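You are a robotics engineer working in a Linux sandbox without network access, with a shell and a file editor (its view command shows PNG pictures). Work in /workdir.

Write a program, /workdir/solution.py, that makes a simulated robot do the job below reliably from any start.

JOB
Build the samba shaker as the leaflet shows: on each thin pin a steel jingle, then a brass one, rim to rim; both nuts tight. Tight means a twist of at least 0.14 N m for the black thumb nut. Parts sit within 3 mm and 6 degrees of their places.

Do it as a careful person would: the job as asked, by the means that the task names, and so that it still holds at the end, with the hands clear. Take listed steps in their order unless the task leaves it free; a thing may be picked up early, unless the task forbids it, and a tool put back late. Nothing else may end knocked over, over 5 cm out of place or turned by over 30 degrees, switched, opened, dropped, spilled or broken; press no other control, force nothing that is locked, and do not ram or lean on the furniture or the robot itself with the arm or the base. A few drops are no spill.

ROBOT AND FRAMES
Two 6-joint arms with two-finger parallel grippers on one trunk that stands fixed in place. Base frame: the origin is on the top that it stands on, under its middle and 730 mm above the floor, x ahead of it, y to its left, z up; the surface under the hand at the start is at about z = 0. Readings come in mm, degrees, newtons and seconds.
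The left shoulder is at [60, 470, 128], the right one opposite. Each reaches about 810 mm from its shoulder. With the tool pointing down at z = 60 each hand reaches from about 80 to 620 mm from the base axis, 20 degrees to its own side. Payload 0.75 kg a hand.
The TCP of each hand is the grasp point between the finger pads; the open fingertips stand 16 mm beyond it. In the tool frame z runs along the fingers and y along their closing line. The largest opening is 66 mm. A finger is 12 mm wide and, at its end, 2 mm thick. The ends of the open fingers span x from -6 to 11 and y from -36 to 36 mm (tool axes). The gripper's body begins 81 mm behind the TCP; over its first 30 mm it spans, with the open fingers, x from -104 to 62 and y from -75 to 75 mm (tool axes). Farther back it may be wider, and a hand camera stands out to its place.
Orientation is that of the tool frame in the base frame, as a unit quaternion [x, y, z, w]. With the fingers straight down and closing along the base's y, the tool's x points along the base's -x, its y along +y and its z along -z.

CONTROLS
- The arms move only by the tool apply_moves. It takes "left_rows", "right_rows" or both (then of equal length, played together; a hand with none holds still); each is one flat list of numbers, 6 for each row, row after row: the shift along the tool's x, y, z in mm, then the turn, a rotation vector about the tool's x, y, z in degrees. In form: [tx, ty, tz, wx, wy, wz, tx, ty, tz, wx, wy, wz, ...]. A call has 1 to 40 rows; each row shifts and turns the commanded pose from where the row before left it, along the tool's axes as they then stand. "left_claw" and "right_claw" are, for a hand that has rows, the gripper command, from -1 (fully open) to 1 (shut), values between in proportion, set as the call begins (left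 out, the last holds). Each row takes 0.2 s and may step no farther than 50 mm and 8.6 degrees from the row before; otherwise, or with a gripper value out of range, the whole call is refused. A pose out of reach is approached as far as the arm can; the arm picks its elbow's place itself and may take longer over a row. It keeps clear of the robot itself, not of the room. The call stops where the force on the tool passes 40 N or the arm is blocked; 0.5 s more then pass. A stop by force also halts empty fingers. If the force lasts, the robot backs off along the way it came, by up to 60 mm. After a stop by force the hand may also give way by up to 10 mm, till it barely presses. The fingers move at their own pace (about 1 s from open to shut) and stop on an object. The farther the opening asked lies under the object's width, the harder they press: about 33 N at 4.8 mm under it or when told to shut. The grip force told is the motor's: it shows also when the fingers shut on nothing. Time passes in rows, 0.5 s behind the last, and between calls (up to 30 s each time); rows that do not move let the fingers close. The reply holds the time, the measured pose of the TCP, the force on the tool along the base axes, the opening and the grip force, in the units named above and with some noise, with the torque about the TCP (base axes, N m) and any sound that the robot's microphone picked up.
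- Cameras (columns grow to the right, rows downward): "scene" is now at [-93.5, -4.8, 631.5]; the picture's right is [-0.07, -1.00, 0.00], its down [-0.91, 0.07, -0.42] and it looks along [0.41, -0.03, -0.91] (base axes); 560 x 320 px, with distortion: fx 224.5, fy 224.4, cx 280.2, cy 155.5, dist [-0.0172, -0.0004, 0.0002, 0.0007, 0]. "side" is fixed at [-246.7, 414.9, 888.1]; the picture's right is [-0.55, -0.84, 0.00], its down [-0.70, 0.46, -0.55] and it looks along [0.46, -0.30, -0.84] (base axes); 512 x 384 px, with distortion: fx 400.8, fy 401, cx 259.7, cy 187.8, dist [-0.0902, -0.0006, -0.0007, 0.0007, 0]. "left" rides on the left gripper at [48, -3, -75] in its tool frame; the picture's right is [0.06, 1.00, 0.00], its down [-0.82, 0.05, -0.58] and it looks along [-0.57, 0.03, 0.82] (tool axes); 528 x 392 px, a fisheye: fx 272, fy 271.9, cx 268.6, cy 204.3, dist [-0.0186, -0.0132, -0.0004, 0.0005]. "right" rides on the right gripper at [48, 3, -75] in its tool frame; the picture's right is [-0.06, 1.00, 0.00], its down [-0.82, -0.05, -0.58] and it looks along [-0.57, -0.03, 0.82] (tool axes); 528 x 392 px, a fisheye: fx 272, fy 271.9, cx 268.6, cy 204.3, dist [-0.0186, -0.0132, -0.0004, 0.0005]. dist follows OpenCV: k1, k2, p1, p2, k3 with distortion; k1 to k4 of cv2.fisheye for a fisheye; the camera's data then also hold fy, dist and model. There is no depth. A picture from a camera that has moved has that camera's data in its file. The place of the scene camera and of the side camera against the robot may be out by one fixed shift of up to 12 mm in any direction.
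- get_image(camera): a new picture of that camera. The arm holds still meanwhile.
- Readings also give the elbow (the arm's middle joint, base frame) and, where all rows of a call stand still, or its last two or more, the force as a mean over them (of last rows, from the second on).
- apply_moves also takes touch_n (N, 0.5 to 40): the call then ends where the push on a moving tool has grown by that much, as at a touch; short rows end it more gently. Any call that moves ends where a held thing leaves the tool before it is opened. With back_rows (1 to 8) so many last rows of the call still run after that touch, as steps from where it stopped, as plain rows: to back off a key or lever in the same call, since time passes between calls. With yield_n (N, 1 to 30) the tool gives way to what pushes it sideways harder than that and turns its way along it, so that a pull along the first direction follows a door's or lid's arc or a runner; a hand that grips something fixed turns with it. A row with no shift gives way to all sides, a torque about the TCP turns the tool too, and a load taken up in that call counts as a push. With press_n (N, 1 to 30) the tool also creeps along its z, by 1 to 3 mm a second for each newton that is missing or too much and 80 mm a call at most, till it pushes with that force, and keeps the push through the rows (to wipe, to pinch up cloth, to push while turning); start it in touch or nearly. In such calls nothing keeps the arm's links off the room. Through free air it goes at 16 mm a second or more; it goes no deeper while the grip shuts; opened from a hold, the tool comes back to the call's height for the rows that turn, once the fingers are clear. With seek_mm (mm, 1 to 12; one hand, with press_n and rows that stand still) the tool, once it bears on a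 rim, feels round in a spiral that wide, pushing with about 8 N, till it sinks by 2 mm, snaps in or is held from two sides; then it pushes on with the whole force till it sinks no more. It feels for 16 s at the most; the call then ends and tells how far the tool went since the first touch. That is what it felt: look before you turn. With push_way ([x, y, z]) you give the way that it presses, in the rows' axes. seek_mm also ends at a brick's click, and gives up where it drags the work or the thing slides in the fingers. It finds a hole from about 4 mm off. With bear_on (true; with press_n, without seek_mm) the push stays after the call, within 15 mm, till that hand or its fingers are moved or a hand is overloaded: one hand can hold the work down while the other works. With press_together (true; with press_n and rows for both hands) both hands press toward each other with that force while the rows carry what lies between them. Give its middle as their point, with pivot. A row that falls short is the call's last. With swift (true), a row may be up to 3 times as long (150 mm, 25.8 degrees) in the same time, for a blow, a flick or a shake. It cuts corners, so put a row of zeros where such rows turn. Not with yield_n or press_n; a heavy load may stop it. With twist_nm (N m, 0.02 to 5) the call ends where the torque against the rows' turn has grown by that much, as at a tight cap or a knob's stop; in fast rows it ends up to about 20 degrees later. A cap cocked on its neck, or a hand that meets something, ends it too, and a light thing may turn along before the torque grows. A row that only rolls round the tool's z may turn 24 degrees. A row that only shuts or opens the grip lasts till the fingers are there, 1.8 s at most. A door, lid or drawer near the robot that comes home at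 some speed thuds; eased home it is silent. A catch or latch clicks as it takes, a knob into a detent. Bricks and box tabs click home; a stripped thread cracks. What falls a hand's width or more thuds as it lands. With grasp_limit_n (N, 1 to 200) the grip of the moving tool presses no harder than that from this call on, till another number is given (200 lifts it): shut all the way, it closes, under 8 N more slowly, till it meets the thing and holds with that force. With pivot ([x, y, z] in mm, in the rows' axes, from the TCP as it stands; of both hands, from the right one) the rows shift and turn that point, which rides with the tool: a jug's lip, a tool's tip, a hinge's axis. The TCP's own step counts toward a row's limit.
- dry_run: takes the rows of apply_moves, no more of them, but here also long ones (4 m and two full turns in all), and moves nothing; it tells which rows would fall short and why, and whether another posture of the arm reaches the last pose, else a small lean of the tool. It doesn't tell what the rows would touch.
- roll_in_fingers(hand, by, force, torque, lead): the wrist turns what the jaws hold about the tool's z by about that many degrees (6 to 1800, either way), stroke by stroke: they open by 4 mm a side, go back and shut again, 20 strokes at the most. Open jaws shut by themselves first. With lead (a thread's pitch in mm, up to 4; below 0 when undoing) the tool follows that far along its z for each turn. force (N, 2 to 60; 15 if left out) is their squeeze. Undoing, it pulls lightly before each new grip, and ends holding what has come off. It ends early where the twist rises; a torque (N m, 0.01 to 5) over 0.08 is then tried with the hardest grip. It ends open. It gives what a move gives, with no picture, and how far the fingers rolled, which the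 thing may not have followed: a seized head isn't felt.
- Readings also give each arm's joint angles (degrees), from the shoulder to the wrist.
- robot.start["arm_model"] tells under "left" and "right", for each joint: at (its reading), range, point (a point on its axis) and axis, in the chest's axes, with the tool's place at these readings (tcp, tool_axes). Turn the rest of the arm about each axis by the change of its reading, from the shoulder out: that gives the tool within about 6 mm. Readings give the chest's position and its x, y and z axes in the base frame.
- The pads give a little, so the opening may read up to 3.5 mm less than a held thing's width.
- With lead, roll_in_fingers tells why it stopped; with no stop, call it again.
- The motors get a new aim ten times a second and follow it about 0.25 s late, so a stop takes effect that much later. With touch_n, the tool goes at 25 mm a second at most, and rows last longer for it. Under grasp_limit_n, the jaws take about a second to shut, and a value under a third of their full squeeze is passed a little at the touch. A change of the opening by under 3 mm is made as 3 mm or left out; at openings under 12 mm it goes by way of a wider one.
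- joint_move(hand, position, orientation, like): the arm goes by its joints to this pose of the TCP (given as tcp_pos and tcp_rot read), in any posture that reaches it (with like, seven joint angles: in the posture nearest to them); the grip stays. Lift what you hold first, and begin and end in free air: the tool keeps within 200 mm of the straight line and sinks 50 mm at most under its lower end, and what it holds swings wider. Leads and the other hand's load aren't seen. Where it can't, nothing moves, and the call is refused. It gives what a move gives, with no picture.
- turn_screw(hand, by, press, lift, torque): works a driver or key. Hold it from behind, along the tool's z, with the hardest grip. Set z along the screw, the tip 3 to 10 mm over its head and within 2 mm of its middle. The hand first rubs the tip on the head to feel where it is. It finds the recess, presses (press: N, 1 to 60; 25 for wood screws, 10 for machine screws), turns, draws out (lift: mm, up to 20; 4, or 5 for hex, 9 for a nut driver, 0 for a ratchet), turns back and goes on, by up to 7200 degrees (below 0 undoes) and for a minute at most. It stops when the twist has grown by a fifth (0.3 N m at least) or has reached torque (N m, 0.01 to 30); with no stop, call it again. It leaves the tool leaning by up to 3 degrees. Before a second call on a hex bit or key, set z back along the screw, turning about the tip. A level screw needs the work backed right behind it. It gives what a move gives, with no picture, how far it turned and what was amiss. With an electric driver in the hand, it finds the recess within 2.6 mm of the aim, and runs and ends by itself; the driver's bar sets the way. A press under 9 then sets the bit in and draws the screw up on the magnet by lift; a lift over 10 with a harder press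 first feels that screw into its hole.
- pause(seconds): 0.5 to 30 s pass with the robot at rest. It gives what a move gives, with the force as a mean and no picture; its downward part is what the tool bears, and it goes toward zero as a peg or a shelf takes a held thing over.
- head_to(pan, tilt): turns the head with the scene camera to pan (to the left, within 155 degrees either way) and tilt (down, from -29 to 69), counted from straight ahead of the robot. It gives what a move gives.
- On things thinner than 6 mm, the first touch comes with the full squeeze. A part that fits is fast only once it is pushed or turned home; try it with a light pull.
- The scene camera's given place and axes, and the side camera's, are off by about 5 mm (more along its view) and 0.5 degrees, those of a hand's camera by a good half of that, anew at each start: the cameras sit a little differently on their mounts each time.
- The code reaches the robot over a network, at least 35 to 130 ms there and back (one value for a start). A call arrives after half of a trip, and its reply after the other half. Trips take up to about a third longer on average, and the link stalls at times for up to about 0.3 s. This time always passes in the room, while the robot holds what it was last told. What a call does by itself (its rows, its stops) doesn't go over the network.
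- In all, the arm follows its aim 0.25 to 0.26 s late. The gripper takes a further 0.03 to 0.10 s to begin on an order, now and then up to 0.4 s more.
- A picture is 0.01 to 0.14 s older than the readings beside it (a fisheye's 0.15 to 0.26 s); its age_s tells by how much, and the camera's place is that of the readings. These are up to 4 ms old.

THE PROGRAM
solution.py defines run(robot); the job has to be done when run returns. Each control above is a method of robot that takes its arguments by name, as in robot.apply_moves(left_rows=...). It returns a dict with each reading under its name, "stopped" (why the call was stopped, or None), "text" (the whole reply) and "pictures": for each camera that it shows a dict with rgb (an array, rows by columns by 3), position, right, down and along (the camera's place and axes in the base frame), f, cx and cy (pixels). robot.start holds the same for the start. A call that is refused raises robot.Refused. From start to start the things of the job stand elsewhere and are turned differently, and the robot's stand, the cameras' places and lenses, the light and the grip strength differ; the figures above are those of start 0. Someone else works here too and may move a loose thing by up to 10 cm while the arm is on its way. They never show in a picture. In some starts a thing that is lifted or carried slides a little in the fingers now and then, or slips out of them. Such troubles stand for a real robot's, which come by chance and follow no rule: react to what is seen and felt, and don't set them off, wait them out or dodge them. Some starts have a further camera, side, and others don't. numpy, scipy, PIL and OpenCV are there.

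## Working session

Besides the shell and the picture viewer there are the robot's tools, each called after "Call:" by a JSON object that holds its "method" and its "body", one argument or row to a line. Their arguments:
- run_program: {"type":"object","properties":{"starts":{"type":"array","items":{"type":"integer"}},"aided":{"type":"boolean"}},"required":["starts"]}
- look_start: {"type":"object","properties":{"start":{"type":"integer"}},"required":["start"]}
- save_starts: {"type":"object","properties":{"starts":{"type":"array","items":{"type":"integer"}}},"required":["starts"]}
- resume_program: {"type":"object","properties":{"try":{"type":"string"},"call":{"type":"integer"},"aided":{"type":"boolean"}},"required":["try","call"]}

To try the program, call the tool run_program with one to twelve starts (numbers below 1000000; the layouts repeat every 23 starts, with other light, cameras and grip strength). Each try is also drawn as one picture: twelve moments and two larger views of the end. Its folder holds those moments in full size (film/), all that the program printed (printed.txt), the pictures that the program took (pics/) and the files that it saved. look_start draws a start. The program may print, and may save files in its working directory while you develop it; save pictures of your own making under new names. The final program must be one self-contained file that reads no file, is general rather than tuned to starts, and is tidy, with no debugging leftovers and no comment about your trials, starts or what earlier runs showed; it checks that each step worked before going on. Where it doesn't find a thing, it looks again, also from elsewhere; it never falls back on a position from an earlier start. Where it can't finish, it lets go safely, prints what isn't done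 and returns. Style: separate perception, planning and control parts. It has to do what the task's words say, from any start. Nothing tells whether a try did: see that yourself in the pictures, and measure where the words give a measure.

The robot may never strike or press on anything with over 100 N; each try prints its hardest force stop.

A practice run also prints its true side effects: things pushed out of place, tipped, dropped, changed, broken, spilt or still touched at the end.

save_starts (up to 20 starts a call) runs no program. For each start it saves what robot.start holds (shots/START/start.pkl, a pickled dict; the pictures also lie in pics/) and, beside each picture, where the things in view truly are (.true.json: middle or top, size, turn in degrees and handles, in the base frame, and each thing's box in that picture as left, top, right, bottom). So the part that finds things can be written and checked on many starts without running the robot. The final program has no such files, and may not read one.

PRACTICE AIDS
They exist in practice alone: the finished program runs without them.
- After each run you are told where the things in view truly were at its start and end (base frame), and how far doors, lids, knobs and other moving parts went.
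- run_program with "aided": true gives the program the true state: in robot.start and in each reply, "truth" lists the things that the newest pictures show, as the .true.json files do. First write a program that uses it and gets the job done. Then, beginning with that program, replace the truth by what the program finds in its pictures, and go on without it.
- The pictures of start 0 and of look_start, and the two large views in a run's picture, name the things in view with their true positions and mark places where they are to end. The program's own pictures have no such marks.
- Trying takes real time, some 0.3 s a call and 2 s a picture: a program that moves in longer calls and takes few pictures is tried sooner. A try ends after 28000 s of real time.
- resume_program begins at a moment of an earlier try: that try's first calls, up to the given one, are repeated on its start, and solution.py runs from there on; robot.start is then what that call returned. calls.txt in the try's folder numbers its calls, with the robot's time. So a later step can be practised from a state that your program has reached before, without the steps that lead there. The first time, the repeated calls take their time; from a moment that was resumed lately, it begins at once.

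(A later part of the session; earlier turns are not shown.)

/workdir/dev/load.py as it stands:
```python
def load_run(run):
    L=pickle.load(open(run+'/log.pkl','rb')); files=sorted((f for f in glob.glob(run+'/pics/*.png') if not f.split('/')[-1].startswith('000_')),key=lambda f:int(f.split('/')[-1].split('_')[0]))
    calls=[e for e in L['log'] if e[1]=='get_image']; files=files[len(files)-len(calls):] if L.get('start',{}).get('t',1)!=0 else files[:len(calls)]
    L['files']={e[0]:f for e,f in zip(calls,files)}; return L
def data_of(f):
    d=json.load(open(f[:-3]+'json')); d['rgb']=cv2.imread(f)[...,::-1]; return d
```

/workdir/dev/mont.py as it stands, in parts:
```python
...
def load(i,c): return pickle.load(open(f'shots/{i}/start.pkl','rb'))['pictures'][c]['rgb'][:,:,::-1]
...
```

```bash
cd /workdir && cat src/c_things.py src/d_world.py
```

```text
# ======================================================================================
# PERCEPTION: what the things look like, and the estimate of where everything is
# ======================================================================================

THIN_PINS = (-95.0, -40.0, 40.0, 95.0)
STUDS = (-135.0, 135.0)
PIN_TOP, STUD_TOP, BAR_TOP = 50.0, 63.0, 12.0
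PEGS = [(x, y) for x in (-39.0, 39.0) for y in (-39.0, 39.0)]
FINGERTIP = 16.2


class Kind:
    """A sort of thing: its size, the shapes that it is known by, and others that only take room.

    It looks the same after a turn by `period`; a pin enters it at the height `mouth`."""

    def __init__(self, name, size, shapes, extras=(), period=0.0, mouth=0.0):
        self.name, self.shape, self.shapes, self.extras = name, shapes[0], shapes, list(extras)
        self.length, self.width, self.height = size
        self.period, self.mouth = period, mouth


def pin_shape(x, radius, top):
    return Shape(lathe((radius, BAR_TOP), (radius, top)) + (x, 0, 0), "grey")


FRAME = Kind("frame", (310, 36, BAR_TOP),
             [Shape(box(154.8, 18, BAR_TOP, 2), "green")]
             + [Shape(box(40, 14, 19.8, 3.3) + (x, 0, 0), "black") for x in (-195.1, 195.1)],
             [pin_shape(x, 2, PIN_TOP) for x in THIN_PINS] + [pin_shape(0, 3, PIN_TOP)]
             + [pin_shape(x, 3, STUD_TOP) for x in STUDS], period=np.pi)
RAIL = Kind("rail", (310, 36, 10),
            [Shape(box(154.9, 17.8, 10, 0.3), "yellow",
                   [(x, 0, 10, 3.7) for x in (0,) + STUDS] + [(x, 0, 10, 3.1) for x in THIN_PINS])], period=np.pi)
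BOARD = Kind("peg board", (136, 136, 10), [Shape(box(68, 68, 10, 1.5), "wood")], period=np.pi / 2)
STEEL = Kind("steel jingle", (46, 46, 7), [Shape(lathe((23, 6.9), (23, 7)), "grey", [(0, 0, 0.5, 3)])])
BRASS = Kind("brass jingle", (46, 46, 7), [Shape(lathe((23, 0), (22, 4), (19, 7)), "yellow", [(0, 0, 6.5, 3)])],
             mouth=6.0)
SPACER = Kind("spacer", (16, 16, 30), [Shape(lathe((8, 0), (8, 30)), "red")])
NUT = Kind("thumb nut", (22, 22, 19), [Shape(lathe((11, 9), (11, 19)), "black")])
LEAFLET = Kind("leaflet", (420, 193, 265),
               [Shape([(x, y, z) for x in (-210, 210) for y, z in ((0, 0), (135, 265), (193, 0))], "grey")],
               period=2 * np.pi)
PEG_LEVELS = {STEEL: 24.0, BRASS: 19.0}


def finger_shapes(opening, whole):
    """The two fingers in the tool frame: their tips, or the room that they take as a whole."""
    corners = [(-1.07, -0.22, FINGERTIP), (8.93, -0.22, FINGERTIP), (8.93, 1.56, FINGERTIP),
               (-8.81, 1.86, -6), (13.2, 1.86, -6), (13.2, 11.7, -6)]
    if whole:
        corners += [(-28, 7, -62), (24, 7, -62), (24, 45, -50), (-28, 60, -62)]
    corners = np.array(corners) + (0, opening / 2, 0)
    return [Shape(corners * (1, side, 1), "black") for side in (-1, 1)]


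class Estimate:
    """Named groups of unknowns with their joint uncertainty (an extended Kalman filter)."""

    def __init__(self):
        self.values, self.covariance = np.zeros(0), np.zeros((0, 0))
        self.slots, self.first_sigmas = {}, {}

    def __getitem__(self, key):
        return self.values[self.slots[key]]

    def reset(self, key, values, sigmas):
        if key not in self.slots:
            self.slots[key] = np.arange(len(sigmas)) + len(self.values)
            self.values = np.pad(self.values, (0, len(sigmas)))
            self.covariance = np.pad(self.covariance, (0, len(sigmas)))
        slots = self.slots[key]
        self.values[slots] = values
        self.covariance[slots] = self.covariance[:, slots] = 0
        self.first_sigmas[key] = sigmas
        self.loosen(key, sigmas)

    def doubt_all(self):
        """Keeps the values as a first guess but forgets how sure they were."""
        for key, sigmas in self.first_sigmas.items():
            self.reset(key, self[key], sigmas)

    def loosen(self, key, sigmas):
        self.covariance[self.slots[key], self.slots[key]] += np.square(sigmas)

    def fade(self, key, kept, sigmas):
        """Forgets part of what is known about unknowns that wander round zero."""
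        slots = self.slots[key]
        self.values[slots] *= kept
        self.covariance[slots] *= kept
        self.covariance[:, slots] *= kept
        self.loosen(key, np.sqrt(1 - kept ** 2) * np.asarray(sigmas))

    def _slopes(self, predict, keys):
        base, slopes = predict(), np.zeros((6, len(self.values)))
        for slot in np.concatenate([self.slots[key] for key in keys]):
            self.values[slot] += 1e-5
            slopes[:, slot] = step_between(base, predict()) / 1e-5
            self.values[slot] -= 1e-5
        return slopes

    def spread(self, predict, keys):
        """Covariance of a pose that is predicted from the unknowns."""
        slopes = self._slopes(predict, keys)
        return slopes @ self.covariance @ slopes.T

    def fuse(self, predict, keys, seen, information, gradient, floor):
        """Takes in that a predicted pose was measured; floor is the least error of that measure."""
        damping = np.eye(6) - information @ np.linalg.inv(information + np.linalg.inv(floor))
        information, gradient = damping @ information, damping @ gradient
        before = self.values.copy()
        for _ in range(2):
            slopes = self._slopes(predict, keys)
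            miss = step_between(seen, predict()) + slopes @ (before - self.values)
            cross = self.covariance @ slopes.T
            gain = cross @ np.linalg.inv(np.eye(6) + information @ slopes @ cross)
            self.values = before + gain @ (gradient - information @ miss)
        self.covariance = self.covariance - gain @ information @ cross.T
        self.covariance = (self.covariance + self.covariance.T) / 2


class Thing:
    """A thing that stands upright on the table or on another thing."""

    def __init__(self, estimate, kind):
        self.estimate, self.kind = estimate, kind
        self.parent, self.level, self.known, self.held = None, 0.0, False, False

    def put(self, x, y, yaw=0.0, level=0.0, parent=None, sigma=30.0):
        self.parent, self.level, self.known = parent, level, True
        self.estimate.reset(self, (x, y, yaw), (sigma, sigma, sigma / 150 if self.kind.period else 0))

    @property
    def keys(self):
        return [self] + (self.parent.keys if self.parent else [])

    @property
    def pose(self):
        own = flat_pose(*self.estimate[self], z=self.level)
        return self.parent.pose @ own if self.parent else own

    @property
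    def top(self):
        return self.pose[2, 3] + self.kind.height


class Chain:
    """The kinematics of one arm, as its readings have them and as they truly are."""

    JOINTS = [0, 1, 3, 4, 5, 6]
    WRIST = 200.0
    DRIFT = np.r_[0.45, 0.45, 0.45, np.radians([0.1, 0.1, 0.1])]

    def __init__(self, estimate, start, side):
        model, chest = start["arm_model"][side], np.array(start["chest position"]) * UP
        self.estimate = estimate
        self.rest = np.radians(model["at"])[self.JOINTS]
        self.points = np.array(model["point"])[self.JOINTS] + chest
        self.axes = unit(np.array(model["axis"])[self.JOINTS])
        self.tool = pose(model["tcp"] + chest, nearest_rotation(np.array(model["tool_axes"]).T))
        self.shoulder = self.points[1]
        self.keys = [(side, name) for name in ("offsets", "sag", "stand", "drift")]
        sigmas = (np.radians([0.6, 1.5, 1.5, 2.2, 2.2, 4]), np.radians([0.7, 0.7, 0.7, 0.7]),
                  np.r_[3, 3, 3, np.radians([0.5, 0.5, 0])], self.DRIFT)
        for key, sigma in zip(self.keys, sigmas):
            estimate.reset(key, 0, sigma)
        self._seen_at, self._loads = self.rest, (None, None)

    def forward(self, joints):
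        frame = np.eye(4)
        for axis, point, angle in zip(self.axes, self.points, joints - self.rest):
            rotation = turn(axis * angle)
            frame = frame @ pose(point - rotation @ point, rotation)
        return frame @ self.tool

    def jacobian(self, joints):
        """The step of the tool, in its own axes, for a turn of each joint."""
        base = self.forward(joints)
        return np.array([step_between(base, self.forward(joints + 1e-5 * e)) for e in np.eye(6)]).T / 1e-5

    def solve(self, goal, joints, forward=None):
        """Joint angles near the given ones that put the tool at a goal."""
        for _ in range(30):
            miss = step_between((forward or self.forward)(joints), goal)
            change = np.linalg.lstsq(self.jacobian(joints), miss, rcond=None)[0]
            joints = joints + change / max(1, abs(change).max() / 0.3)
            if abs(change).max() < 2e-4:
                break
        return joints

    def aim_point(self, joints, point, target, heading):
        """Joint angles, with elbow and forearm kept, that put a tool's point at a target and turn it like a pose."""
        joints, used = joints.copy(), [0, 1, 4, 5]
        for _ in range(2):
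            tool, jacobian = self.true_tool(joints), self.jacobian(joints)
            spins = tool[:3, :3] @ jacobian[3:]
            slopes = np.vstack([tool[:3, :3] @ jacobian[:3] + np.cross(spins.T, tool[:3, :3] @ point).T, spins[2]])
            miss = np.r_[target - place(tool, point), turn_vector(heading[:3, :3] @ tool[:3, :3].T)[2]]
            joints[used] += np.linalg.solve(slopes[:, used], miss)
        return joints

    def posture(self, tool):
        """The joint angles, elbow up, at which the tool truly has a pose."""
        x, y, _ = place(tool, (0, 0, -self.WRIST)) - self.shoulder
        seed = np.array([self.axes[0, 2] * np.arctan2(y, x), 0.2, 1.5, 0, 1.4, 0])
        return wrapped(self.solve(tool, seed, self.true_tool))

    def true_tool(self, joints):
        offsets, sag, stand, drift = (self.estimate[key] for key in self.keys)
        bent = joints + offsets + np.r_[0, sag, 0] * self._load(joints)
        foot = pose(self.shoulder * (1, 1, 0))
        return stepped(stepped(foot, stand) @ inverse(foot) @ self.forward(bent), drift)

    def _load(self, joints):
        """How heavily the hand's weight bears on each joint."""
        if self._loads[0] is not joints:
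            heights = [place(self.forward(joints + 1e-5 * e), (0, 0, -110))[2] for e in np.eye(7, 6)]
            self._loads = joints, (heights[6] - np.array(heights[:6])) / 1e-5 / 500
        return self._loads[1]

    def arrive(self, joints):
        """Notes that the arm is looked at in a new posture, where its small errors differ."""
        way = np.linalg.norm((joints - self._seen_at) * (1, 1, 1, 1, 1, 0.3))
        self.estimate.fade(self.keys[3], np.exp(-0.05 - way / 0.8), self.DRIFT)
        self._seen_at = joints


class View:
    """A picture, the camera's pose as the estimate has it, and what rides in front of the camera."""

    def __init__(self, picture, camera, keys, riders=(), joints=None):
        self.picture, self.camera, self.keys = picture, camera, keys
        self.riders, self.joints = list(riders), joints

    def aim(self, covers=()):
        """Brings the picture up to date with the estimate and hides what may cover a thing."""
        picture = self.picture
        picture.camera, picture.free = self.camera(), picture.lit.copy()
        for shape, where in self.riders:
            picture.hide(shape, where())
        for thing, shapes in covers:
            where = thing.pose
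            for shape in shapes:
                picture.hide(shape, where, 2)
        return picture


class World:
    """The things of the job, and how pictures tell where they are."""

    FIXED_CAMERA = np.r_[8, 8, 9, np.radians([0.5, 0.5, 0.5])]

    def __init__(self):
        self.estimate = Estimate()
        self.leaflet, self.frame, self.rail = (Thing(self.estimate, k) for k in (LEAFLET, FRAME, RAIL))
        self.boards = [Thing(self.estimate, BOARD) for _ in range(2)]
        counts = {STEEL: 4, BRASS: 4, SPACER: 3, NUT: 2}
        self.parts = [self.rail] + [Thing(self.estimate, k) for k, n in counts.items() for _ in range(n)]
        self.everything = [self.leaflet, self.frame] + self.boards + self.parts

    @property
    def things(self):
        return [t for t in self.everything if t.known and (t.parent is None or t.parent.known)]

    def fixed_view(self, name, data):
        picture = Picture(data)
        if name not in self.estimate.slots:
            self.estimate.reset(name, 0, self.FIXED_CAMERA)
        return View(picture, lambda: stepped(picture.told, self.estimate[name]), [name])

    def _covers(self, thing):
        others = [t for t in self.things if t is not thing and t is not self.leaflet]
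        top = thing.top if thing.known else thing.kind.height
        covers = [(t, [t.kind.shape]) for t in others if t.top > top + 1 and t.pose[2, 3] < top + 60]
        if self.frame.known and thing.parent is not self.frame:
            covers.append((self.frame, FRAME.extras))
        return covers

    def measure(self, view, thing, with_ends=False):
        """Fits a thing where it is expected: True if it is there, False if not, None if unseen."""
        def predict():
            return inverse(view.camera()) @ thing.pose

        keys, picture = view.keys + thing.keys, view.aim()
        outlines = [shape.silhouette(thing.pose, picture.camera, 0.05)[0] for shape in thing.kind.shapes]
        if not picture.shows(picture.pixels(np.vstack(outlines))).any():
            return None
        picture = view.aim(self._covers(thing))
        distance = np.linalg.norm(predict()[:3, 3])
        floor = np.diag(np.r_[[0.12 + distance / 1200] * 3, [0.002 if thing.kind.period else 0.05] * 3] ** 2)
        spread = self.estimate.spread(predict, keys) + floor
        doubt = np.sqrt(np.trace(spread[:3, :3]) + spread[5, 5] * (thing.kind.length / 2) ** 2)
        size = picture.focal[0] * max(thing.kind.width, 30) / distance
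        reach = np.clip(2.5 * doubt * picture.focal[0] / distance + 3, 5, max(size, 5))
        fit = Fit(picture, thing.kind.shapes, thing.pose, 4 * spread, reach)
        if fit.shown < (24 if thing.kind.period else 12):
            return None
        self.last_fit = fit
        if fit.support < 0.5 or picture.coverage(thing.kind.shapes, fit.pose) < 0.33:
            return False
        if fit.ends_shown >= 6 and fit.ends_matched < 0.35 * fit.ends_shown:
            return False
        if with_ends and fit.ends_matched < 4:
            return None
        seen = inverse(picture.camera) @ fit.pose
        surprise = step_between(predict(), seen)
        if surprise @ np.linalg.solve(spread, surprise) > 20:
            if thing.kind.period and (fit.shown < 70 or fit.support < 0.75):
                return None
            self.estimate.loosen(thing, abs(surprise[[0, 1, 5]]) + np.hypot(*surprise[:2]) * np.array([1, 1, 0]))
        self.estimate.fuse(predict, keys, seen, fit.information, fit.gradient, floor)
        return True

    def refresh(self, view):
        """Measures the large things that a view shows, which also corrects the camera's pose."""
        marks = [t for t in self.boards + [self.rail, self.frame] if t.known and t.parent is None]
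        marks += [t for t in self.things if t.parent is self.frame and t.kind in (SPACER, RAIL)]
        return {thing: self.measure(view, thing) for thing in marks}

    def inspect(self, view, part):
        """How a part is seen to sit against its place, as a step; None if it isn't near there."""
        picture = view.aim(self._covers(part))
        spread = np.diag(np.r_[2.5, 2.5, 2, 0.08, 0.08, 0.02] ** 2)
        fit = Fit(picture, [part.kind.shape], part.pose, spread, 12)
        self.last_fit = fit
        if fit.shown >= 12 and fit.support > 0.5 and picture.coverage(part.kind.shapes, fit.pose) > 0.33:
            return step_between(part.pose, fit.pose)
        return None

    def search(self, view, thing):
        """Looks all over a picture for a thing that stands on the table."""
        before = thing.pose if thing in self.estimate.slots else None
        thing.known = False
        for x, y, yaw in self._blobs(view, thing):
            if before is not None and thing.kind.period:
                yaw = yaw_of(before) + wrapped(yaw - yaw_of(before), thing.kind.period)
            thing.put(x, y, yaw)
            if self.measure(view, thing):
                return True
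            thing.known = False
        return False

    def _blobs(self, view, thing):
        """Places of patches that have a kind's colour and size and belong to no known thing."""
        kind = thing.kind
        alike = [(t, [s for s in t.kind.shapes + t.kind.extras
                      if s.material == kind.shape.material or t is self.leaflet]) for t in self.things]
        picture = view.aim(alike)
        mask = ((picture.materials[kind.shape.material] > 0.5) & (picture.free > 0)).astype(np.uint8)
        outlines = [c[:, 0] for c in cv2.findContours(mask, cv2.RETR_EXTERNAL, cv2.CHAIN_APPROX_NONE)[0]]
        outlines = [c for c in outlines if len(c) > 7 and on_table(picture.on_level(c, kind.height / 2)).all()]
        if kind is FRAME and outlines:
            outlines.append(np.vstack(outlines))
        found = []
        for outline in outlines:
            spots = picture.on_level(outline, kind.height / 2)[:, :2].astype(np.float32)
            (x, y), (length, width), angle = cv2.minAreaRect(spots)
            yaw = np.radians(angle + 90 * (width > length)) * bool(kind.period)
            expected = picture.region(kind.shape, flat_pose(x, y, yaw)).sum()
            ratio = (cv2.contourArea(cv2.convexHull(outline)) + len(outline) / 2) / max(expected, 1)
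            if kind.period:
                plausible = 0.7 < max(length, width) / kind.length < 1.3
            else:
                plausible = picture.backdrop(kind.shape, flat_pose(x, y)) > 0.4
            if plausible and 0.4 < ratio < 1.8:
                found.append((abs(np.log(ratio)), x, y, yaw))
        return [entry[1:] for entry in sorted(found)]

    def find_leaflet(self, view):
        picture = view.aim()
        across = np.linspace(-200, 200, 15)
        inside = [(x, 6, 12) for x in across] + [(x, z / 2, z) for x in (-198, 198) for z in (25, 50, 75)]
        outside = [(x, -12, 0) for x in across] + [(x, z / 2, z) for x in (-222, 222) for z in (0, 10, 20)]
        places = np.mgrid[300:800:8, -330:330:10, 0:1].reshape(3, -1).T
        best = (0.5,)
        for yaw in np.radians(np.arange(-110, -69, 4)):
            points = place(flat_pose(0, 0, yaw), inside + outside) + places[:, None]
            grey = sample(picture.materials["grey"], picture.pixels(points))
            scores = grey[:, :len(inside)].mean(1) - grey[:, len(inside):].mean(1)
            best = max(best, (scores.max(), *places[scores > scores.max() - 0.02].mean(0)[:2], yaw))
        if len(best) > 1:
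            self.leaflet.put(*best[1:])

    def find_jingles(self, view):
        """Notes the jingles that lie on the boards' pegs."""
        picture = view.aim()
        for board in (b for b in self.boards if b.known):
            for (kind, level), peg in itertools.product(PEG_LEVELS.items(), PEGS):
                where = board.pose @ flat_pose(*peg, z=level)
                spare = [t for t in self.parts if t.kind is kind and not t.known and not t.held]
                taken = any(np.linalg.norm(t.pose[:2, 3] - where[:2, 3]) < 20 for t in self.things)
                if spare and not taken and picture.coverage(kind.shapes, where) > 0.5:
                    spare[0].put(*peg, level=level, parent=board, sigma=0.7)

    def survey(self, view):
        """Checks the loose things against an overview and looks for those that are missing."""
        if not self.leaflet.known:
            self.find_leaflet(view)
        loose = [t for t in self.everything[1:] if t.parent is not self.frame and not t.held]
        for large in (True, False):
            group = [t for t in loose if bool(t.kind.period) == large]
            for thing in (t for t in group if t.known):
                thing.known = self.measure(view, thing) is not False
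            if not large:
                self.find_jingles(view)
            for thing in (t for t in group if not t.known):
                self.search(view, thing)


def on_table(spots):
    """Which spots lie on the part of the table where things may be."""
    x, y = spots[..., 0], spots[..., 1]
    return (x > -180) & (x < 760) & (abs(y) < 720) & (np.hypot(x, y) > 35) & (np.hypot(x - 60, abs(y) - 470) > 85)


class HandEye:
    """The camera on one hand: its views of the table, of the fingers and of what they hold."""

    MOUNT = np.r_[2.5, 2.5, 2.5, np.radians([0.35, 0.35, 0.35])]

    def __init__(self, estimate, chain, side, reading, data):
        self.estimate, self.chain, self.key = estimate, chain, (side, "mount")
        self.told_mount = inverse(reading) @ Picture(data).told
        estimate.reset(self.key, 0, self.MOUNT)

    def mount(self):
        return stepped(self.told_mount, self.estimate[self.key])

    def view(self, data, joints, opening):
        self.chain.arrive(joints)
        fingers = [(shape, lambda: self.chain.true_tool(joints)) for shape in finger_shapes(opening, True)]
        return View(Picture(data), lambda: self.chain.true_tool(joints) @ self.mount(),
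                    self.chain.keys + [self.key], fingers, joints)

    def measure_fingers(self, view, opening):
        """Learns from the fingertips' outlines where the camera sits on the hand."""
        def predict():
            return inverse(self.mount())

        picture = view.picture
        picture.camera, picture.free = self.mount(), picture.lit.copy()
        floor = np.diag(np.r_[0.25, 0.25, 0.35, [0.004] * 3] ** 2)
        spread = self.estimate.spread(predict, [self.key]) + floor
        fit = Fit(picture, finger_shapes(opening, False), np.eye(4), spread, 20)
        if fit.support > 0.5:
            self.estimate.fuse(predict, [self.key], predict() @ fit.pose, fit.information, fit.gradient, floor)
        return fit.support > 0.5

    def measure_load(self, view, shape, hold, sigmas, opening):
        """The fit of a held part, in the tool frame, starting from how it is thought to be held."""
        picture = view.picture
        picture.camera, picture.free = self.mount(), picture.lit.copy()
        for finger in finger_shapes(opening, True):
            picture.hide(finger, np.eye(4), 2)
        return Fit(picture, [shape], hold, np.diag(np.square(sigmas)), 18)
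```

```bash
cd /workdir && cat src/e_plan.py; cat dev/m.py dev/raw.py dev/build.sh; ls runs/013_start0 | head -80
```

```text
# ======================================================================================
# PLANNING: grasps, clearances and routes
# ======================================================================================

TOOL_DOWN = np.diag([-1.0, 1.0, -1.0])
REACH = 586.0
CLEAR_HEIGHT = 84.0
TILTS = np.radians([0, 7, 13, 19, 25])


class Grip:
    """Where a kind of part is gripped: at which height, by which point of the tool, and how wide."""

    def __init__(self, height, tool_point, width, opening):
        self.height, self.tool_point = height, np.array(tool_point, float)
        self.width, self.opening = width, opening


GRIPS = {STEEL: Grip(4.5, (3.5, 0, 10.5), 46, 60), BRASS: Grip(2.5, (3.5, 0, 11.5), 46, 60),
         SPACER: Grip(21, (3.5, 0, 9), 16, 34), RAIL: Grip(5, (4, 0, 12.5), 36, 54),
         NUT: Grip(14.5, (0, 0, 10), 22, 40)}


def tool_pose(point, heading, tilt=0.0, tool_point=(0, 0, 0)):
    """The tool over a point, its camera looking along heading and its fingers leaning that way."""
    rotation = turn(UP * heading) @ turn((0, -tilt, 0)) @ TOOL_DOWN
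    return pose(point - rotation @ tool_point, rotation)


def grasp_pose(kind, where, heading, tilt):
    """The tool's pose for gripping a part, with the fingertips just off the table at the lowest."""
    grip = GRIPS[kind]
    tool = tool_pose(where[:3, 3] + UP * grip.height, heading, tilt, grip.tool_point)
    lowest = place(tool, [(-1, 0, FINGERTIP), (9, 0, FINGERTIP)])[:, 2].min()
    return shifted(tool, UP * max(0, 1.2 - lowest))


def hand_points(opening):
    """Points on the surface of the fingers, the gripper's body and the wrist, in the tool frame."""
    points = []
    for back in (0, 4, 9, 15, 22, 30, 38, 47, 57, 68, 80):
        for x in np.linspace(-1 - 0.35 * back, 9 + 0.19 * back, 3 + back // 20):
            for y in opening / 2 + np.linspace(0, 2 + 0.45 * back, 2 + back // 20):
                points += [(x, y, FINGERTIP - back), (x, -y, FINGERTIP - back)]
    for z in (-81, -111):
        points += [(x, y, z) for x in np.linspace(-45, 45, 4) for y in np.linspace(-75, 75, 7)]
        points += [(x, y, z) for x in (-104, -75, 64) for y in (-30, 0, 30)]
    points += [(68, y, -68) for y in (-22, 0, 22)]
    return np.vstack([points, lathe((50, -150), (45, -210))[::6]])


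class Room:
    """What stands in the hands' way, as convex bodies."""

    NORMALS = unit(np.vstack([lathe((1, 0))[::3], lathe((1, 0.51), (1, -0.3))[::6], [UP]]))
    ROBOT = [lathe((48, 0), (45, 55)), np.vstack([lathe((28, 0)), lathe((28, 560)) - (170, 0, 0)])] + [
        lathe(*profile) + (60, y, 0) for y in (-470, 470) for profile in (((112, 0), (112, 15)), ((62, 0), (62, 150)))]

    def __init__(self, things):
        bodies = [(np.eye(4), vertices) for vertices in self.ROBOT]
        for thing in things:
            where = thing.pose
            bodies += [(where, shape.vertices) for shape in thing.kind.shapes + thing.kind.extras]
        self.bodies = [(inverse(where), (vertices @ self.NORMALS.T).max(0)) for where, vertices in bodies]

    def clearance(self, points):
        """The least distance of each set of points (the last but one axis) from everything."""
        least = np.full(points.shape[:-2], 99.0)
        flat = points.reshape(-1, 3)
        middle = flat.mean(0)
        radius = np.linalg.norm(flat - middle, axis=1).max()
        for local, extents in self.bodies:
            if (place(local, middle) @ self.NORMALS.T - extents).max() < radius + 30:
                least = np.minimum(least, (place(local, points) @ self.NORMALS.T - extents).max(-1).min(-1))
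        return least


def within_reach(chain, tool):
    span = place(tool, (0, 0, -chain.WRIST)) - chain.shoulder
    return np.linalg.norm(span) < REACH and np.hypot(*span[:2]) > 105


def outward(chain, point):
    """The heading from an arm's shoulder to a point."""
    return float(np.arctan2(*(point - chain.shoulder)[1::-1]))


def carry_pose(tool, kind=None, hold=None):
    """The pose straight over a tool pose at which the fingers and their load clear everything."""
    lowest = place(tool, (4, 0, FINGERTIP + 3))[2]
    if kind is not None:
        lowest = min(lowest, (tool @ hold)[2, 3])
    return shifted(tool, UP * max(0, CLEAR_HEIGHT - lowest))


def best_grasp(chain, room, kind, where, tilt, opening):
    """The cost and heading of the best way to hold a part at a place; the cost may be infinite."""
    natural = outward(chain, where[:3, 3])
    headings = yaw_of(where) + np.array([0, np.pi]) if kind.period else natural + np.radians(np.arange(-135, 136, 15))
    options = []
    for heading in headings:
        tool = grasp_pose(kind, where, heading, tilt)
        roll = abs(wrapped(heading - natural))
        if roll < 2.6 and within_reach(chain, carry_pose(tool, kind, inverse(tool) @ where)):
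            options.append((roll, heading, tool))
    if not options:
        return np.inf, natural
    points = hand_points(opening)
    clearances = room.clearance(np.array([place(tool, points) for _, _, tool in options]))
    costs = [roll + 0.15 * max(0, 9 - gap) ** 2 + (np.inf if gap < -3 else 0)
             for (roll, _, _), gap in zip(options, clearances)]
    return min(costs), options[int(np.argmin(costs))][1]


def plan_lookout(chain, room, tool, frame):
    """The tool rolled about its axis so that the frame's bar runs across the camera's picture."""
    def cost(option):
        heading = np.arctan2(option[1, 1], option[0, 1]) - np.pi / 2
        roll = abs(wrapped(heading - outward(chain, tool[:3, 3])))
        gap = room.clearance(place(option, hand_points(46)))
        return (3 * abs(np.cos(heading - yaw_of(frame))) + 0.5 * np.linalg.norm(step_between(tool, option))
                + 0.15 * max(0, 12 - gap) ** 2 + 10 * (roll > 2.6))

    return min((tool @ flat_pose(0, 0, angle) for angle in np.radians(np.arange(-120, 121, 10))), key=cost)


class Transfer:
    """One arm's way of taking a part from one place to another."""

    def __init__(self, cost=np.inf, arm=None, tilt=0.0, take=0.0, give=0.0, target=None):
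        self.cost, self.arm, self.tilt, self.target = cost, arm, tilt, target
        self.take_heading, self.give_heading = take, give


def plan_transfer(arms, room, kind, source, target, tilts=TILTS):
    best, grip = Transfer(), GRIPS[kind]
    for arm, tilt in itertools.product(arms, tilts):
        strain = sum(np.linalg.norm(p[:3, 3] - arm.chain.shoulder) for p in (source, target)) / 400
        base = strain + (tilt / 0.22) ** 2
        if base < best.cost:
            giving, give = best_grasp(arm.chain, room, kind, target, tilt, grip.width + 8)
            taking, take = best_grasp(arm.chain, room, kind, source, tilt, grip.opening) if giving < np.inf else (0, 0)
            if base + taking + giving < best.cost:
                best = Transfer(base + taking + giving, arm, tilt, take, give, target)
    return best


def plan_relay(arms, room, kind, source, target, tilts):
    """The first of two transfers that take a part to its place by way of a spot on the table."""
    spots = np.mgrid[70:470:20, -160:161:20, 0:1].reshape(3, -1).T.astype(float)
    gaps = room.clearance(spots[:, None] + lathe((kind.width / 2, 1), (kind.width / 2, kind.height))[::4])
    spans = np.max([np.linalg.norm(spots - arm.chain.shoulder * (1, 1, 0), axis=1) for arm in arms], 0)
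    ranks = np.maximum(spans, 520) + 4 * np.maximum(0, 35 - gaps) + np.where(gaps < 12, np.inf, 0)
    best = Transfer()
    for index in np.argsort(ranks)[:6]:
        spot = flat_pose(*spots[index, :2], yaw_of(source))
        first = plan_transfer(arms, room, kind, source, spot)
        first.cost += plan_transfer(arms, room, kind, spot, target, tilts).cost + 0.1 * max(0, 30 - gaps[index])
        if first.cost < best.cost:
            best = first
    return best


def plan_route(chain, room, start, goal, points):
    """Postures from start to a goal pose, drawn in and raised as far as the room asks for."""
    end = chain.posture(goal)
    first = chain.true_tool(start)
    count = int(max(np.linalg.norm(goal[:3, 3] - first[:3, 3]) / 30, abs(end - start).max() / 0.1,
                    abs(end - start)[[0, 5]].sum() / 0.11, abs(end - start)[0] * 550 / 34)) + 1
    shares = np.arange(1, count + 1) / count
    guesses = [start + share * (end - start) for share in shares]
    best = None
    for pull, lift in ((0, 0), (0, 40), (50, 30), (110, 60)):
        tools = []
        for share, joints in zip(shares, guesses):
            tool, bulge = chain.true_tool(joints), min(1, 3 * share, 3 - 3 * share)
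            tool[2, 3] = first[2, 3] + share * (goal[2, 3] - first[2, 3]) + lift * bulge
            inward = (chain.shoulder - tool[:3, 3]) * (1, 1, 0)
            tools.append(shifted(tool, unit(inward) * bulge * np.clip(np.linalg.norm(inward) - 200, 0, pull)))
        gaps = [room.clearance(place(tool, points)) for tool in tools]
        score = min(min(gaps), 12) - 20 * (lift > 0 and not all(within_reach(chain, t) for t in tools[:-1]))
        if best is None or score > best[0] + 1:
            best = score, tools
        if score >= min(12, gaps[-1] - 1):
            break
    return [chain.solve(tool, joints, chain.true_tool) for tool, joints in zip(best[1], guesses)]
#!/usr/bin/env python3
"""montage: m.py out scale cols files..."""
import sys, cv2, numpy as np, os
out,scale,cols=sys.argv[1],float(sys.argv[2]),int(sys.argv[3])
ims=[]
for f in sys.argv[4:]:
    crop=None; rot=False
    if f.endswith('@'): rot=True; f=f[:-1]
    if ':' in f: f,c=f.split(':'); crop=[int(v) for v in c.split(',')]
    im=cv2.imread(f)
    if crop: im=im[crop[1]:crop[3],crop[0]:crop[2]]
    if rot: im=im[::-1,::-1]
    im=cv2.resize(im,None,fx=scale,fy=scale,interpolation=cv2.INTER_CUBIC)
    cv2.putText(im,os.path.basename(f)[:-4],(4,14),0,0.5,(255,0,255),1)
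    ims.append(im)
h=max(i.shape[0] for i in ims); w=max(i.shape[1] for i in ims)
rows=(len(ims)+cols-1)//cols
M=np.zeros((rows*h,cols*w,3),np.uint8)
for k,i in enumerate(ims): M[k//cols*h:k//cols*h+i.shape[0],k%cols*w:k%cols*w+i.shape[1]]=i
cv2.imwrite('view/'+out+'.png',M)
"""raw.py run scale cols n[:crop]..."""
import sys,pickle,glob,json,cv2,os
exec(open('dev/load.py').read())
L=load_run(sys.argv[1]); a=[L['files'][int(s.split(':')[0])]+(':'+s.split(':')[1] if ':' in s else '') for s in sys.argv[4:]]
os.system('python3 dev/m.py m1 %s %s %s'%(sys.argv[2],sys.argv[3],' '.join(a)))
#!/bin/bash
cd /workdir; cat src/[a-z]_*.py > solution.py; for f in "$@"; do cat dev/$f.py >> solution.py; done; python3 -m py_compile solution.py && wc -l solution.py
calls.txt
ck630.pkl
ck666.pkl
ck695.pkl
ck710.pkl
film
film.png
log.pkl
log.txt
pics
printed.txt
solution.py
v0633.jpg
v0636.jpg
v0644.jpg
v0647.jpg
v0651.jpg
v0666.jpg
v0670.jpg
v0673.jpg
v0682.jpg
v0685.jpg
v0690.jpg
v0698.jpg
v0701.jpg
v0704.jpg
v0707.jpg
v0710.jpg
```

```bash
cd /workdir && R=runs/013_start0; python3 dev/m.py m1 0.8 3 $R/v0690.jpg $R/v0698.jpg $R/v0701.jpg $R/v0704.jpg $R/v0707.jpg $R/v0710.jpg; tail -32 $R/log.txt; ls $R/film
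```

```text
[670]    look right z 105  peg 0.97 
[670]    measure thu 1.00 [-7.7  5.2 -0.3]
[673]    look right z 56  peg 0.88 
[673]    measure thu 0.94 [ 0.9  0.4 -0.7]
[674]    settle True 0 [-0.8 -0.5 -0.6] rot [-0.2 -0.  -0.2]
[678]    settle True 3 [ 0.4 -0.2 -0.3] rot [0.2 0.  0. ]
[679]    opening 0 -> 20.8
[682]    look right z 110 hold 0.95 [ 1.6  0.3 25.4] tilt [0.1 0.1] peg 0.94 
[682] picked True
[685]    look right z 103 hold 0.79 [ 1.4  0.2 25.8] tilt [0.1 0.1] peg 0.98  | fra 0.93 [-0.4  0.1 -0.3] | rai 0.64 [ 0.1 -0.6  0.4]
[690]    look right z 99 hold 0.70 [ 1.3  0.3 26.1] tilt [0.  0.1] peg 0.84  | peg 0.92  | fra 0.53 [-0.1  0.7  0.1] | rai 0.96 [ 0.5 -0.4  0.1]
[695]    settle True 5 [ 0.3  0.1 -0.3] rot [ 0.1 -0.3  0.4]
[695] [0.1, -0.3, 16.7] tilt 0.3 F [-0.3  3.7 -0.6] M [0.0, -0.01, -0.04] roll -2 open 20.8 t 776.6
[696]    creep [0.4 0.3 3.4] rot [-0.6 -0.1 -0.2] F [-0.9 -2.1  4.6]
[696] [0.3, -0.4, 9.4] tilt 0.6 F [-0.9 -2.1  4.6] M [-0.16, 0.01, 0.08] roll -1 open 20.8 t 778.4
[698]    look right z 86 hold 0.76 [-1.1  0.3 30.2] tilt [-3. -0.] peg 0.84  | peg 0.98  | fra 0.53 [0.  0.7 0.1] | rai 0.95 [ 0.4 -0.1  0.2]
[699]    TEXT ["right joints allow a turn about the tool's z of: [30.0, -310.0]"]
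[699] turned [0.3, -3.1, -0.4] tilt 2.4 F [-0.2 -0.9  7.4] M [-0.09, 0.2, 0.1] roll 138 open 20.8 t 781.8
[701]    look right z 82 hold 0.38 [-0.7  1.1 31.6] tilt [-14.7  -8.9] peg 0.89  | rai!!! 0.80 [1.  0.3 0.3]
[702]    STOPPED roll_in_fingers the twist at the wrist rose to the torque asked for
[702]    TEXT ['fingers rolled: 25.0', 'strokes: 2', 'stopped: the twist at the wrist rose to the torque asked for']
[702] rolled [2.3, -2.1, -13.3] tilt 2.9 F [ 0.3  1.  -0.4] M [-0.02, 0.03, 0.01] roll 122 open 65.9 t 843.9
[704]    look right z 69 hold 0.14 [ 0.2  3.  26.9] tilt [-14.3 -18.3] peg 0.88  | fra!!! 0.02 [ 1.3 -0.1  0.3] | rai!!! 0.00 [ 0. -0.  0.]
[705]    STOPPED roll_in_fingers the twist at the wrist rose to the torque asked for
[705]    TEXT ['fingers rolled: 21.0', 'strokes: 2', 'stopped: the twist at the wrist rose to the torque asked for']
[705] rolled [6.3, -7.9, -13.8] tilt 4.2 F [0.7 2.  0.5] M [-0.07, -0.02, -0.07] roll 51 open 65.9 t 903.6
[707]    look right z 68 hold 0.03 [-1.6  0.5 25.9] tilt [-3.1  0.4] fra!!! 0.03 [-0.4 -0.1  0.2] | rai!!! 0.02 [-0.2 -0.  -0. ]
[708]    STOPPED roll_in_fingers the twist at the wrist rose to the torque asked for
[708]    TEXT ['fingers rolled: 21.0', 'strokes: 2', 'stopped: the twist at the wrist rose to the torque asked for']
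[708] rolled [13.0, -11.1, -14.1] tilt 4.2 F [0.2 1.5 0.8] M [-0.04, 0.04, 0.03] roll 69 open 65.6 t 950.5
[710]    look right z 68 hold 0.51 [ 5.5  1.6 19.3] tilt [-0.2 -3. ] fra!!! 0.02 [0.7 0.  0.1] | rai!!! 0.02 [-2.7 -0.1 -1. ]
[710] END robot t 952 real 410 cpu 5
00_699s.png
01_736s.png
02_736s.png
03_775s.png
04_775s.png
05_844s.png
06_844s.png
07_904s.png
08_904s.png
09_952s.png
10_952s.png
11_952s.png
```

View /workdir/view/m1.png

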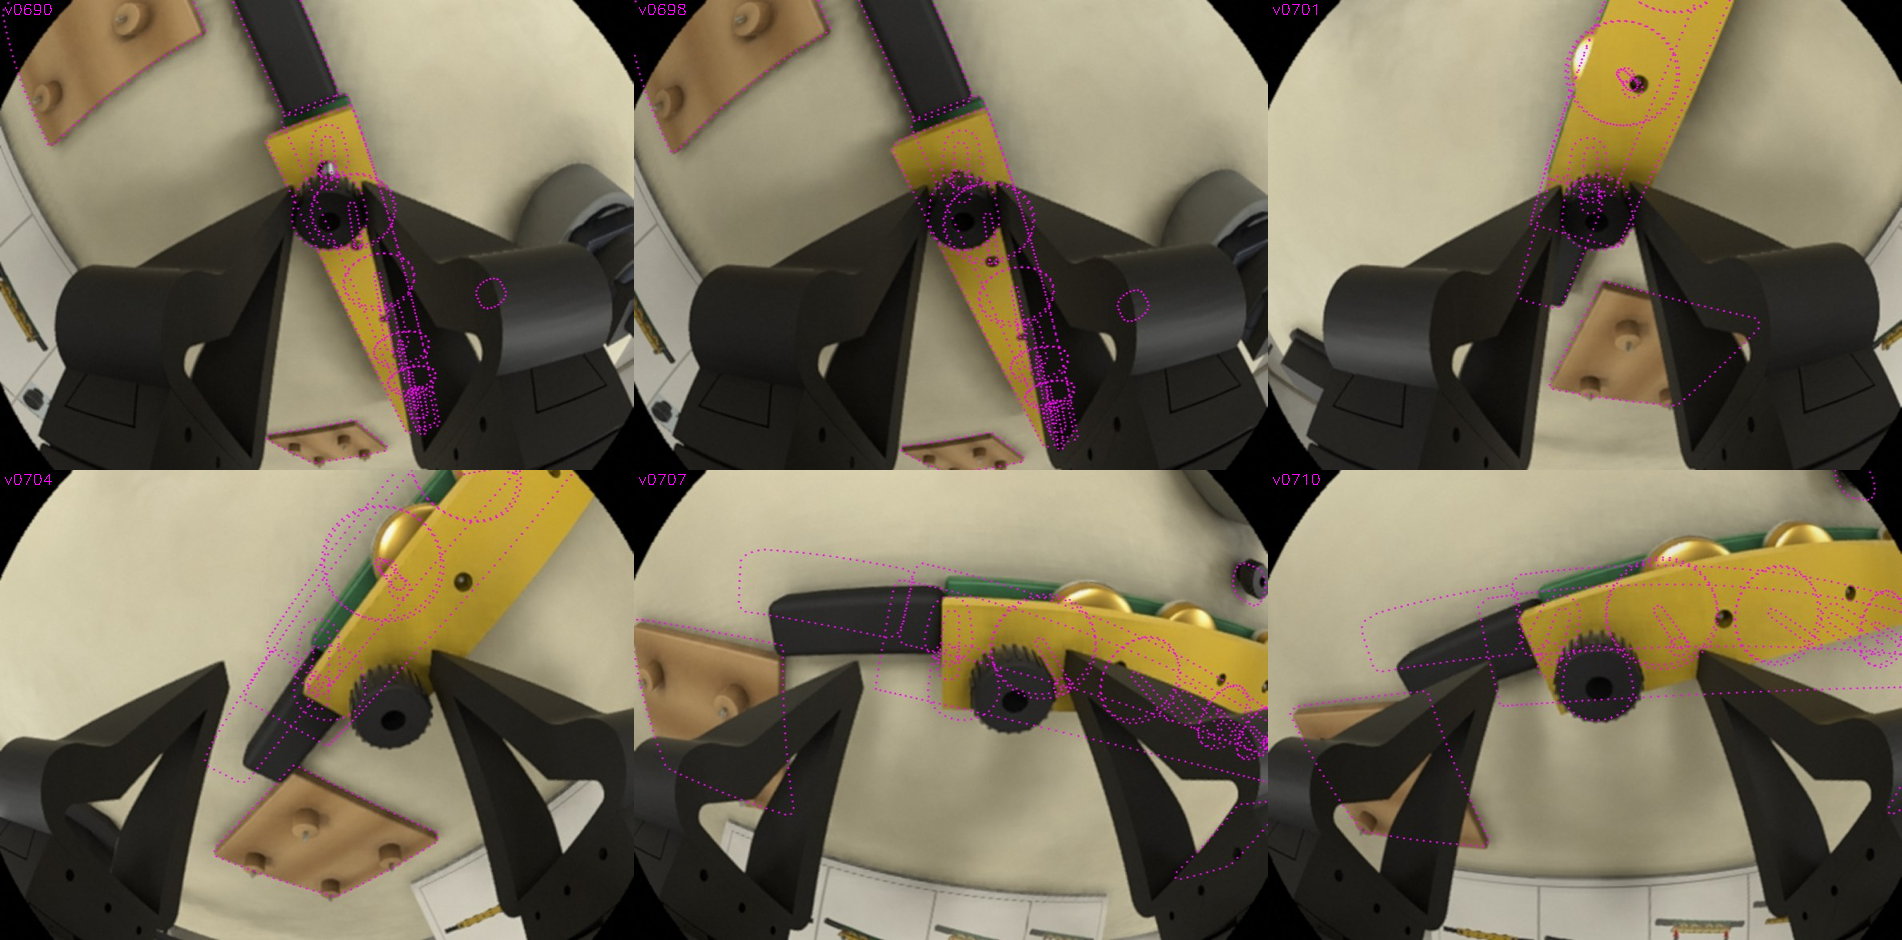

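View /workdir/runs/013_start0/film.png

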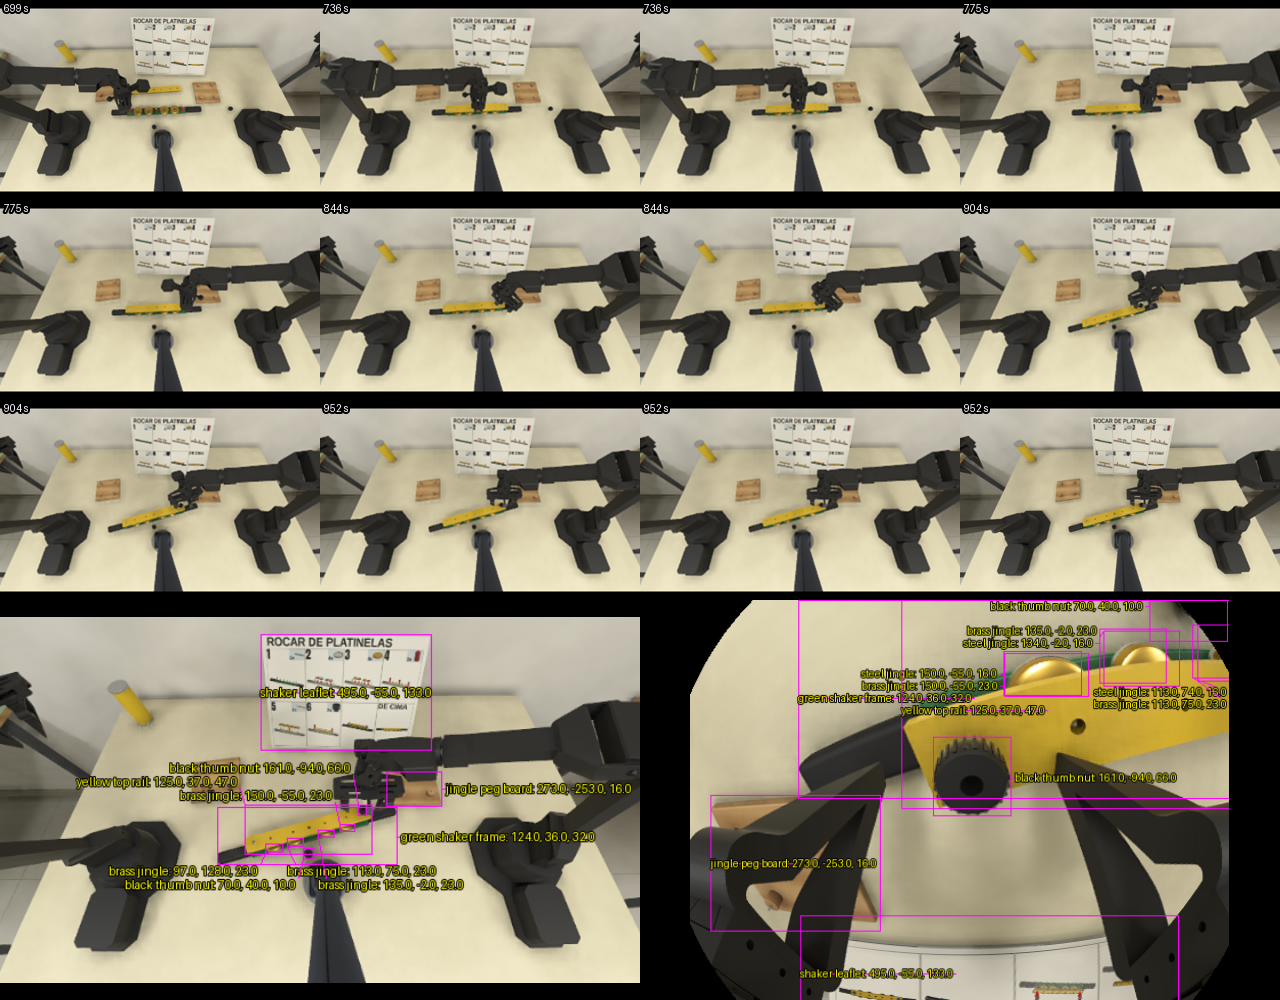

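```bash
cd /workdir && ls shots | head -40 | tr '\n' ' '; python3 - <<'E'
import json,glob,numpy as np
for s in range(23):
    fs=sorted(glob.glob(f'shots/{s}/pics/*.true.json')) or sorted(glob.glob(f'shots/{s}/**/*.true.json',recursive=True))
    T={}
    for f in fs:
        d=json.load(open(f))
        for t in (d if isinstance(d,list) else d.get('things',[])):
            T[(t['name'],tuple(t.get('middle',t.get('top'))))]=t
    if s==0: print([t for k,t in T.items() if 'frame' in k[0]])
    out=[]
    for k,t in T.items():
        if 'frame' in k[0] or 'leaflet' in k[0] or 'nut' in k[0] or 'rail' in k[0]: out.append('%s %d,%d y%s'%(k[0].split()[-1][:4],k[1][0],k[1][1],t.get('turn') if 'nut' not in k[0] else ''))
    print(s,' | '.join(sorted(out)))
E
```

```text
0 1 10 11 12 13 14 15 16 17 18 19 2 20 21 22 3 4 5 6 7 8 9 Traceback (most recent call last):
  File "<stdin>", line 8, in <module>
TypeError: 'NoneType' object is not iterable
```

```bash
cd /workdir && ls shots/0 shots/0/pics; head -c 900 shots/0/pics/*scene*.true.json; cat dev/load.py
```

```text
shots/0:
pics
start.pkl

shots/0/pics:
000_left.json
000_left.png
000_left.true.json
000_right.json
000_right.png
000_right.true.json
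000_scene.json
000_scene.png
000_scene.true.json
000_side.json
000_side.png
000_side.true.json
{"time_s": 0.0, "things": [{"name": "green shaker frame", "centre": [161.0, 28.0, 32.0], "size": [470.0, 36.0, 63.0], "yaw": -89.0, "tilt": 0, "foot_top_z": [0.0, 63.0], "box": [187, 150, 344, 176]}, {"name": "steel jingle", "centre": [250.0, 341.0, 28.0], "size": [46.0, 46.0, 7.0], "yaw": -82.0, "tilt": 0, "foot_top_z": [24.0, 31.0], "box": [155, 135, 170, 149]}, {"name": "steel jingle", "centre": [328.0, 352.0, 28.0], "size": [46.0, 46.0, 7.0], "yaw": -82.0, "tilt": 0, "foot_top_z": [24.0, 31.0], "box": [155, 115, 170, 128]}, {"name": "steel jingle", "centre": [262.0, 264.0, 28.0], "size": [46.0, 46.0, 7.0], "yaw": -82.0, "tilt": 0, "foot_top_z": [24.0, 31.0], "box": [180, 130, 196, 143]}, {"name": "steel jingle", "centre": [339.0, 275.0, 28.0], "size": [46.0, 46.0, 7.0], "yaw": -82.0, "tilt": 0, "foot_top_z": [24.0, 31.0], "box": [180, 110, 194, 123]}, {"name": "brass jingle", "centredef load_run(run):
    L=pickle.load(open(run+'/log.pkl','rb')); files=sorted((f for f in glob.glob(run+'/pics/*.png') if not f.split('/')[-1].startswith('000_')),key=lambda f:int(f.split('/')[-1].split('_')[0]))
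    calls=[e for e in L['log'] if e[1]=='get_image']; files=files[len(files)-len(calls):] if L.get('start',{}).get('t',1)!=0 else files[:len(calls)]
    L['files']={e[0]:f for e,f in zip(calls,files)}; return L
def data_of(f):
    d=json.load(open(f[:-3]+'json')); d['rgb']=cv2.imread(f)[...,::-1]; return d
```

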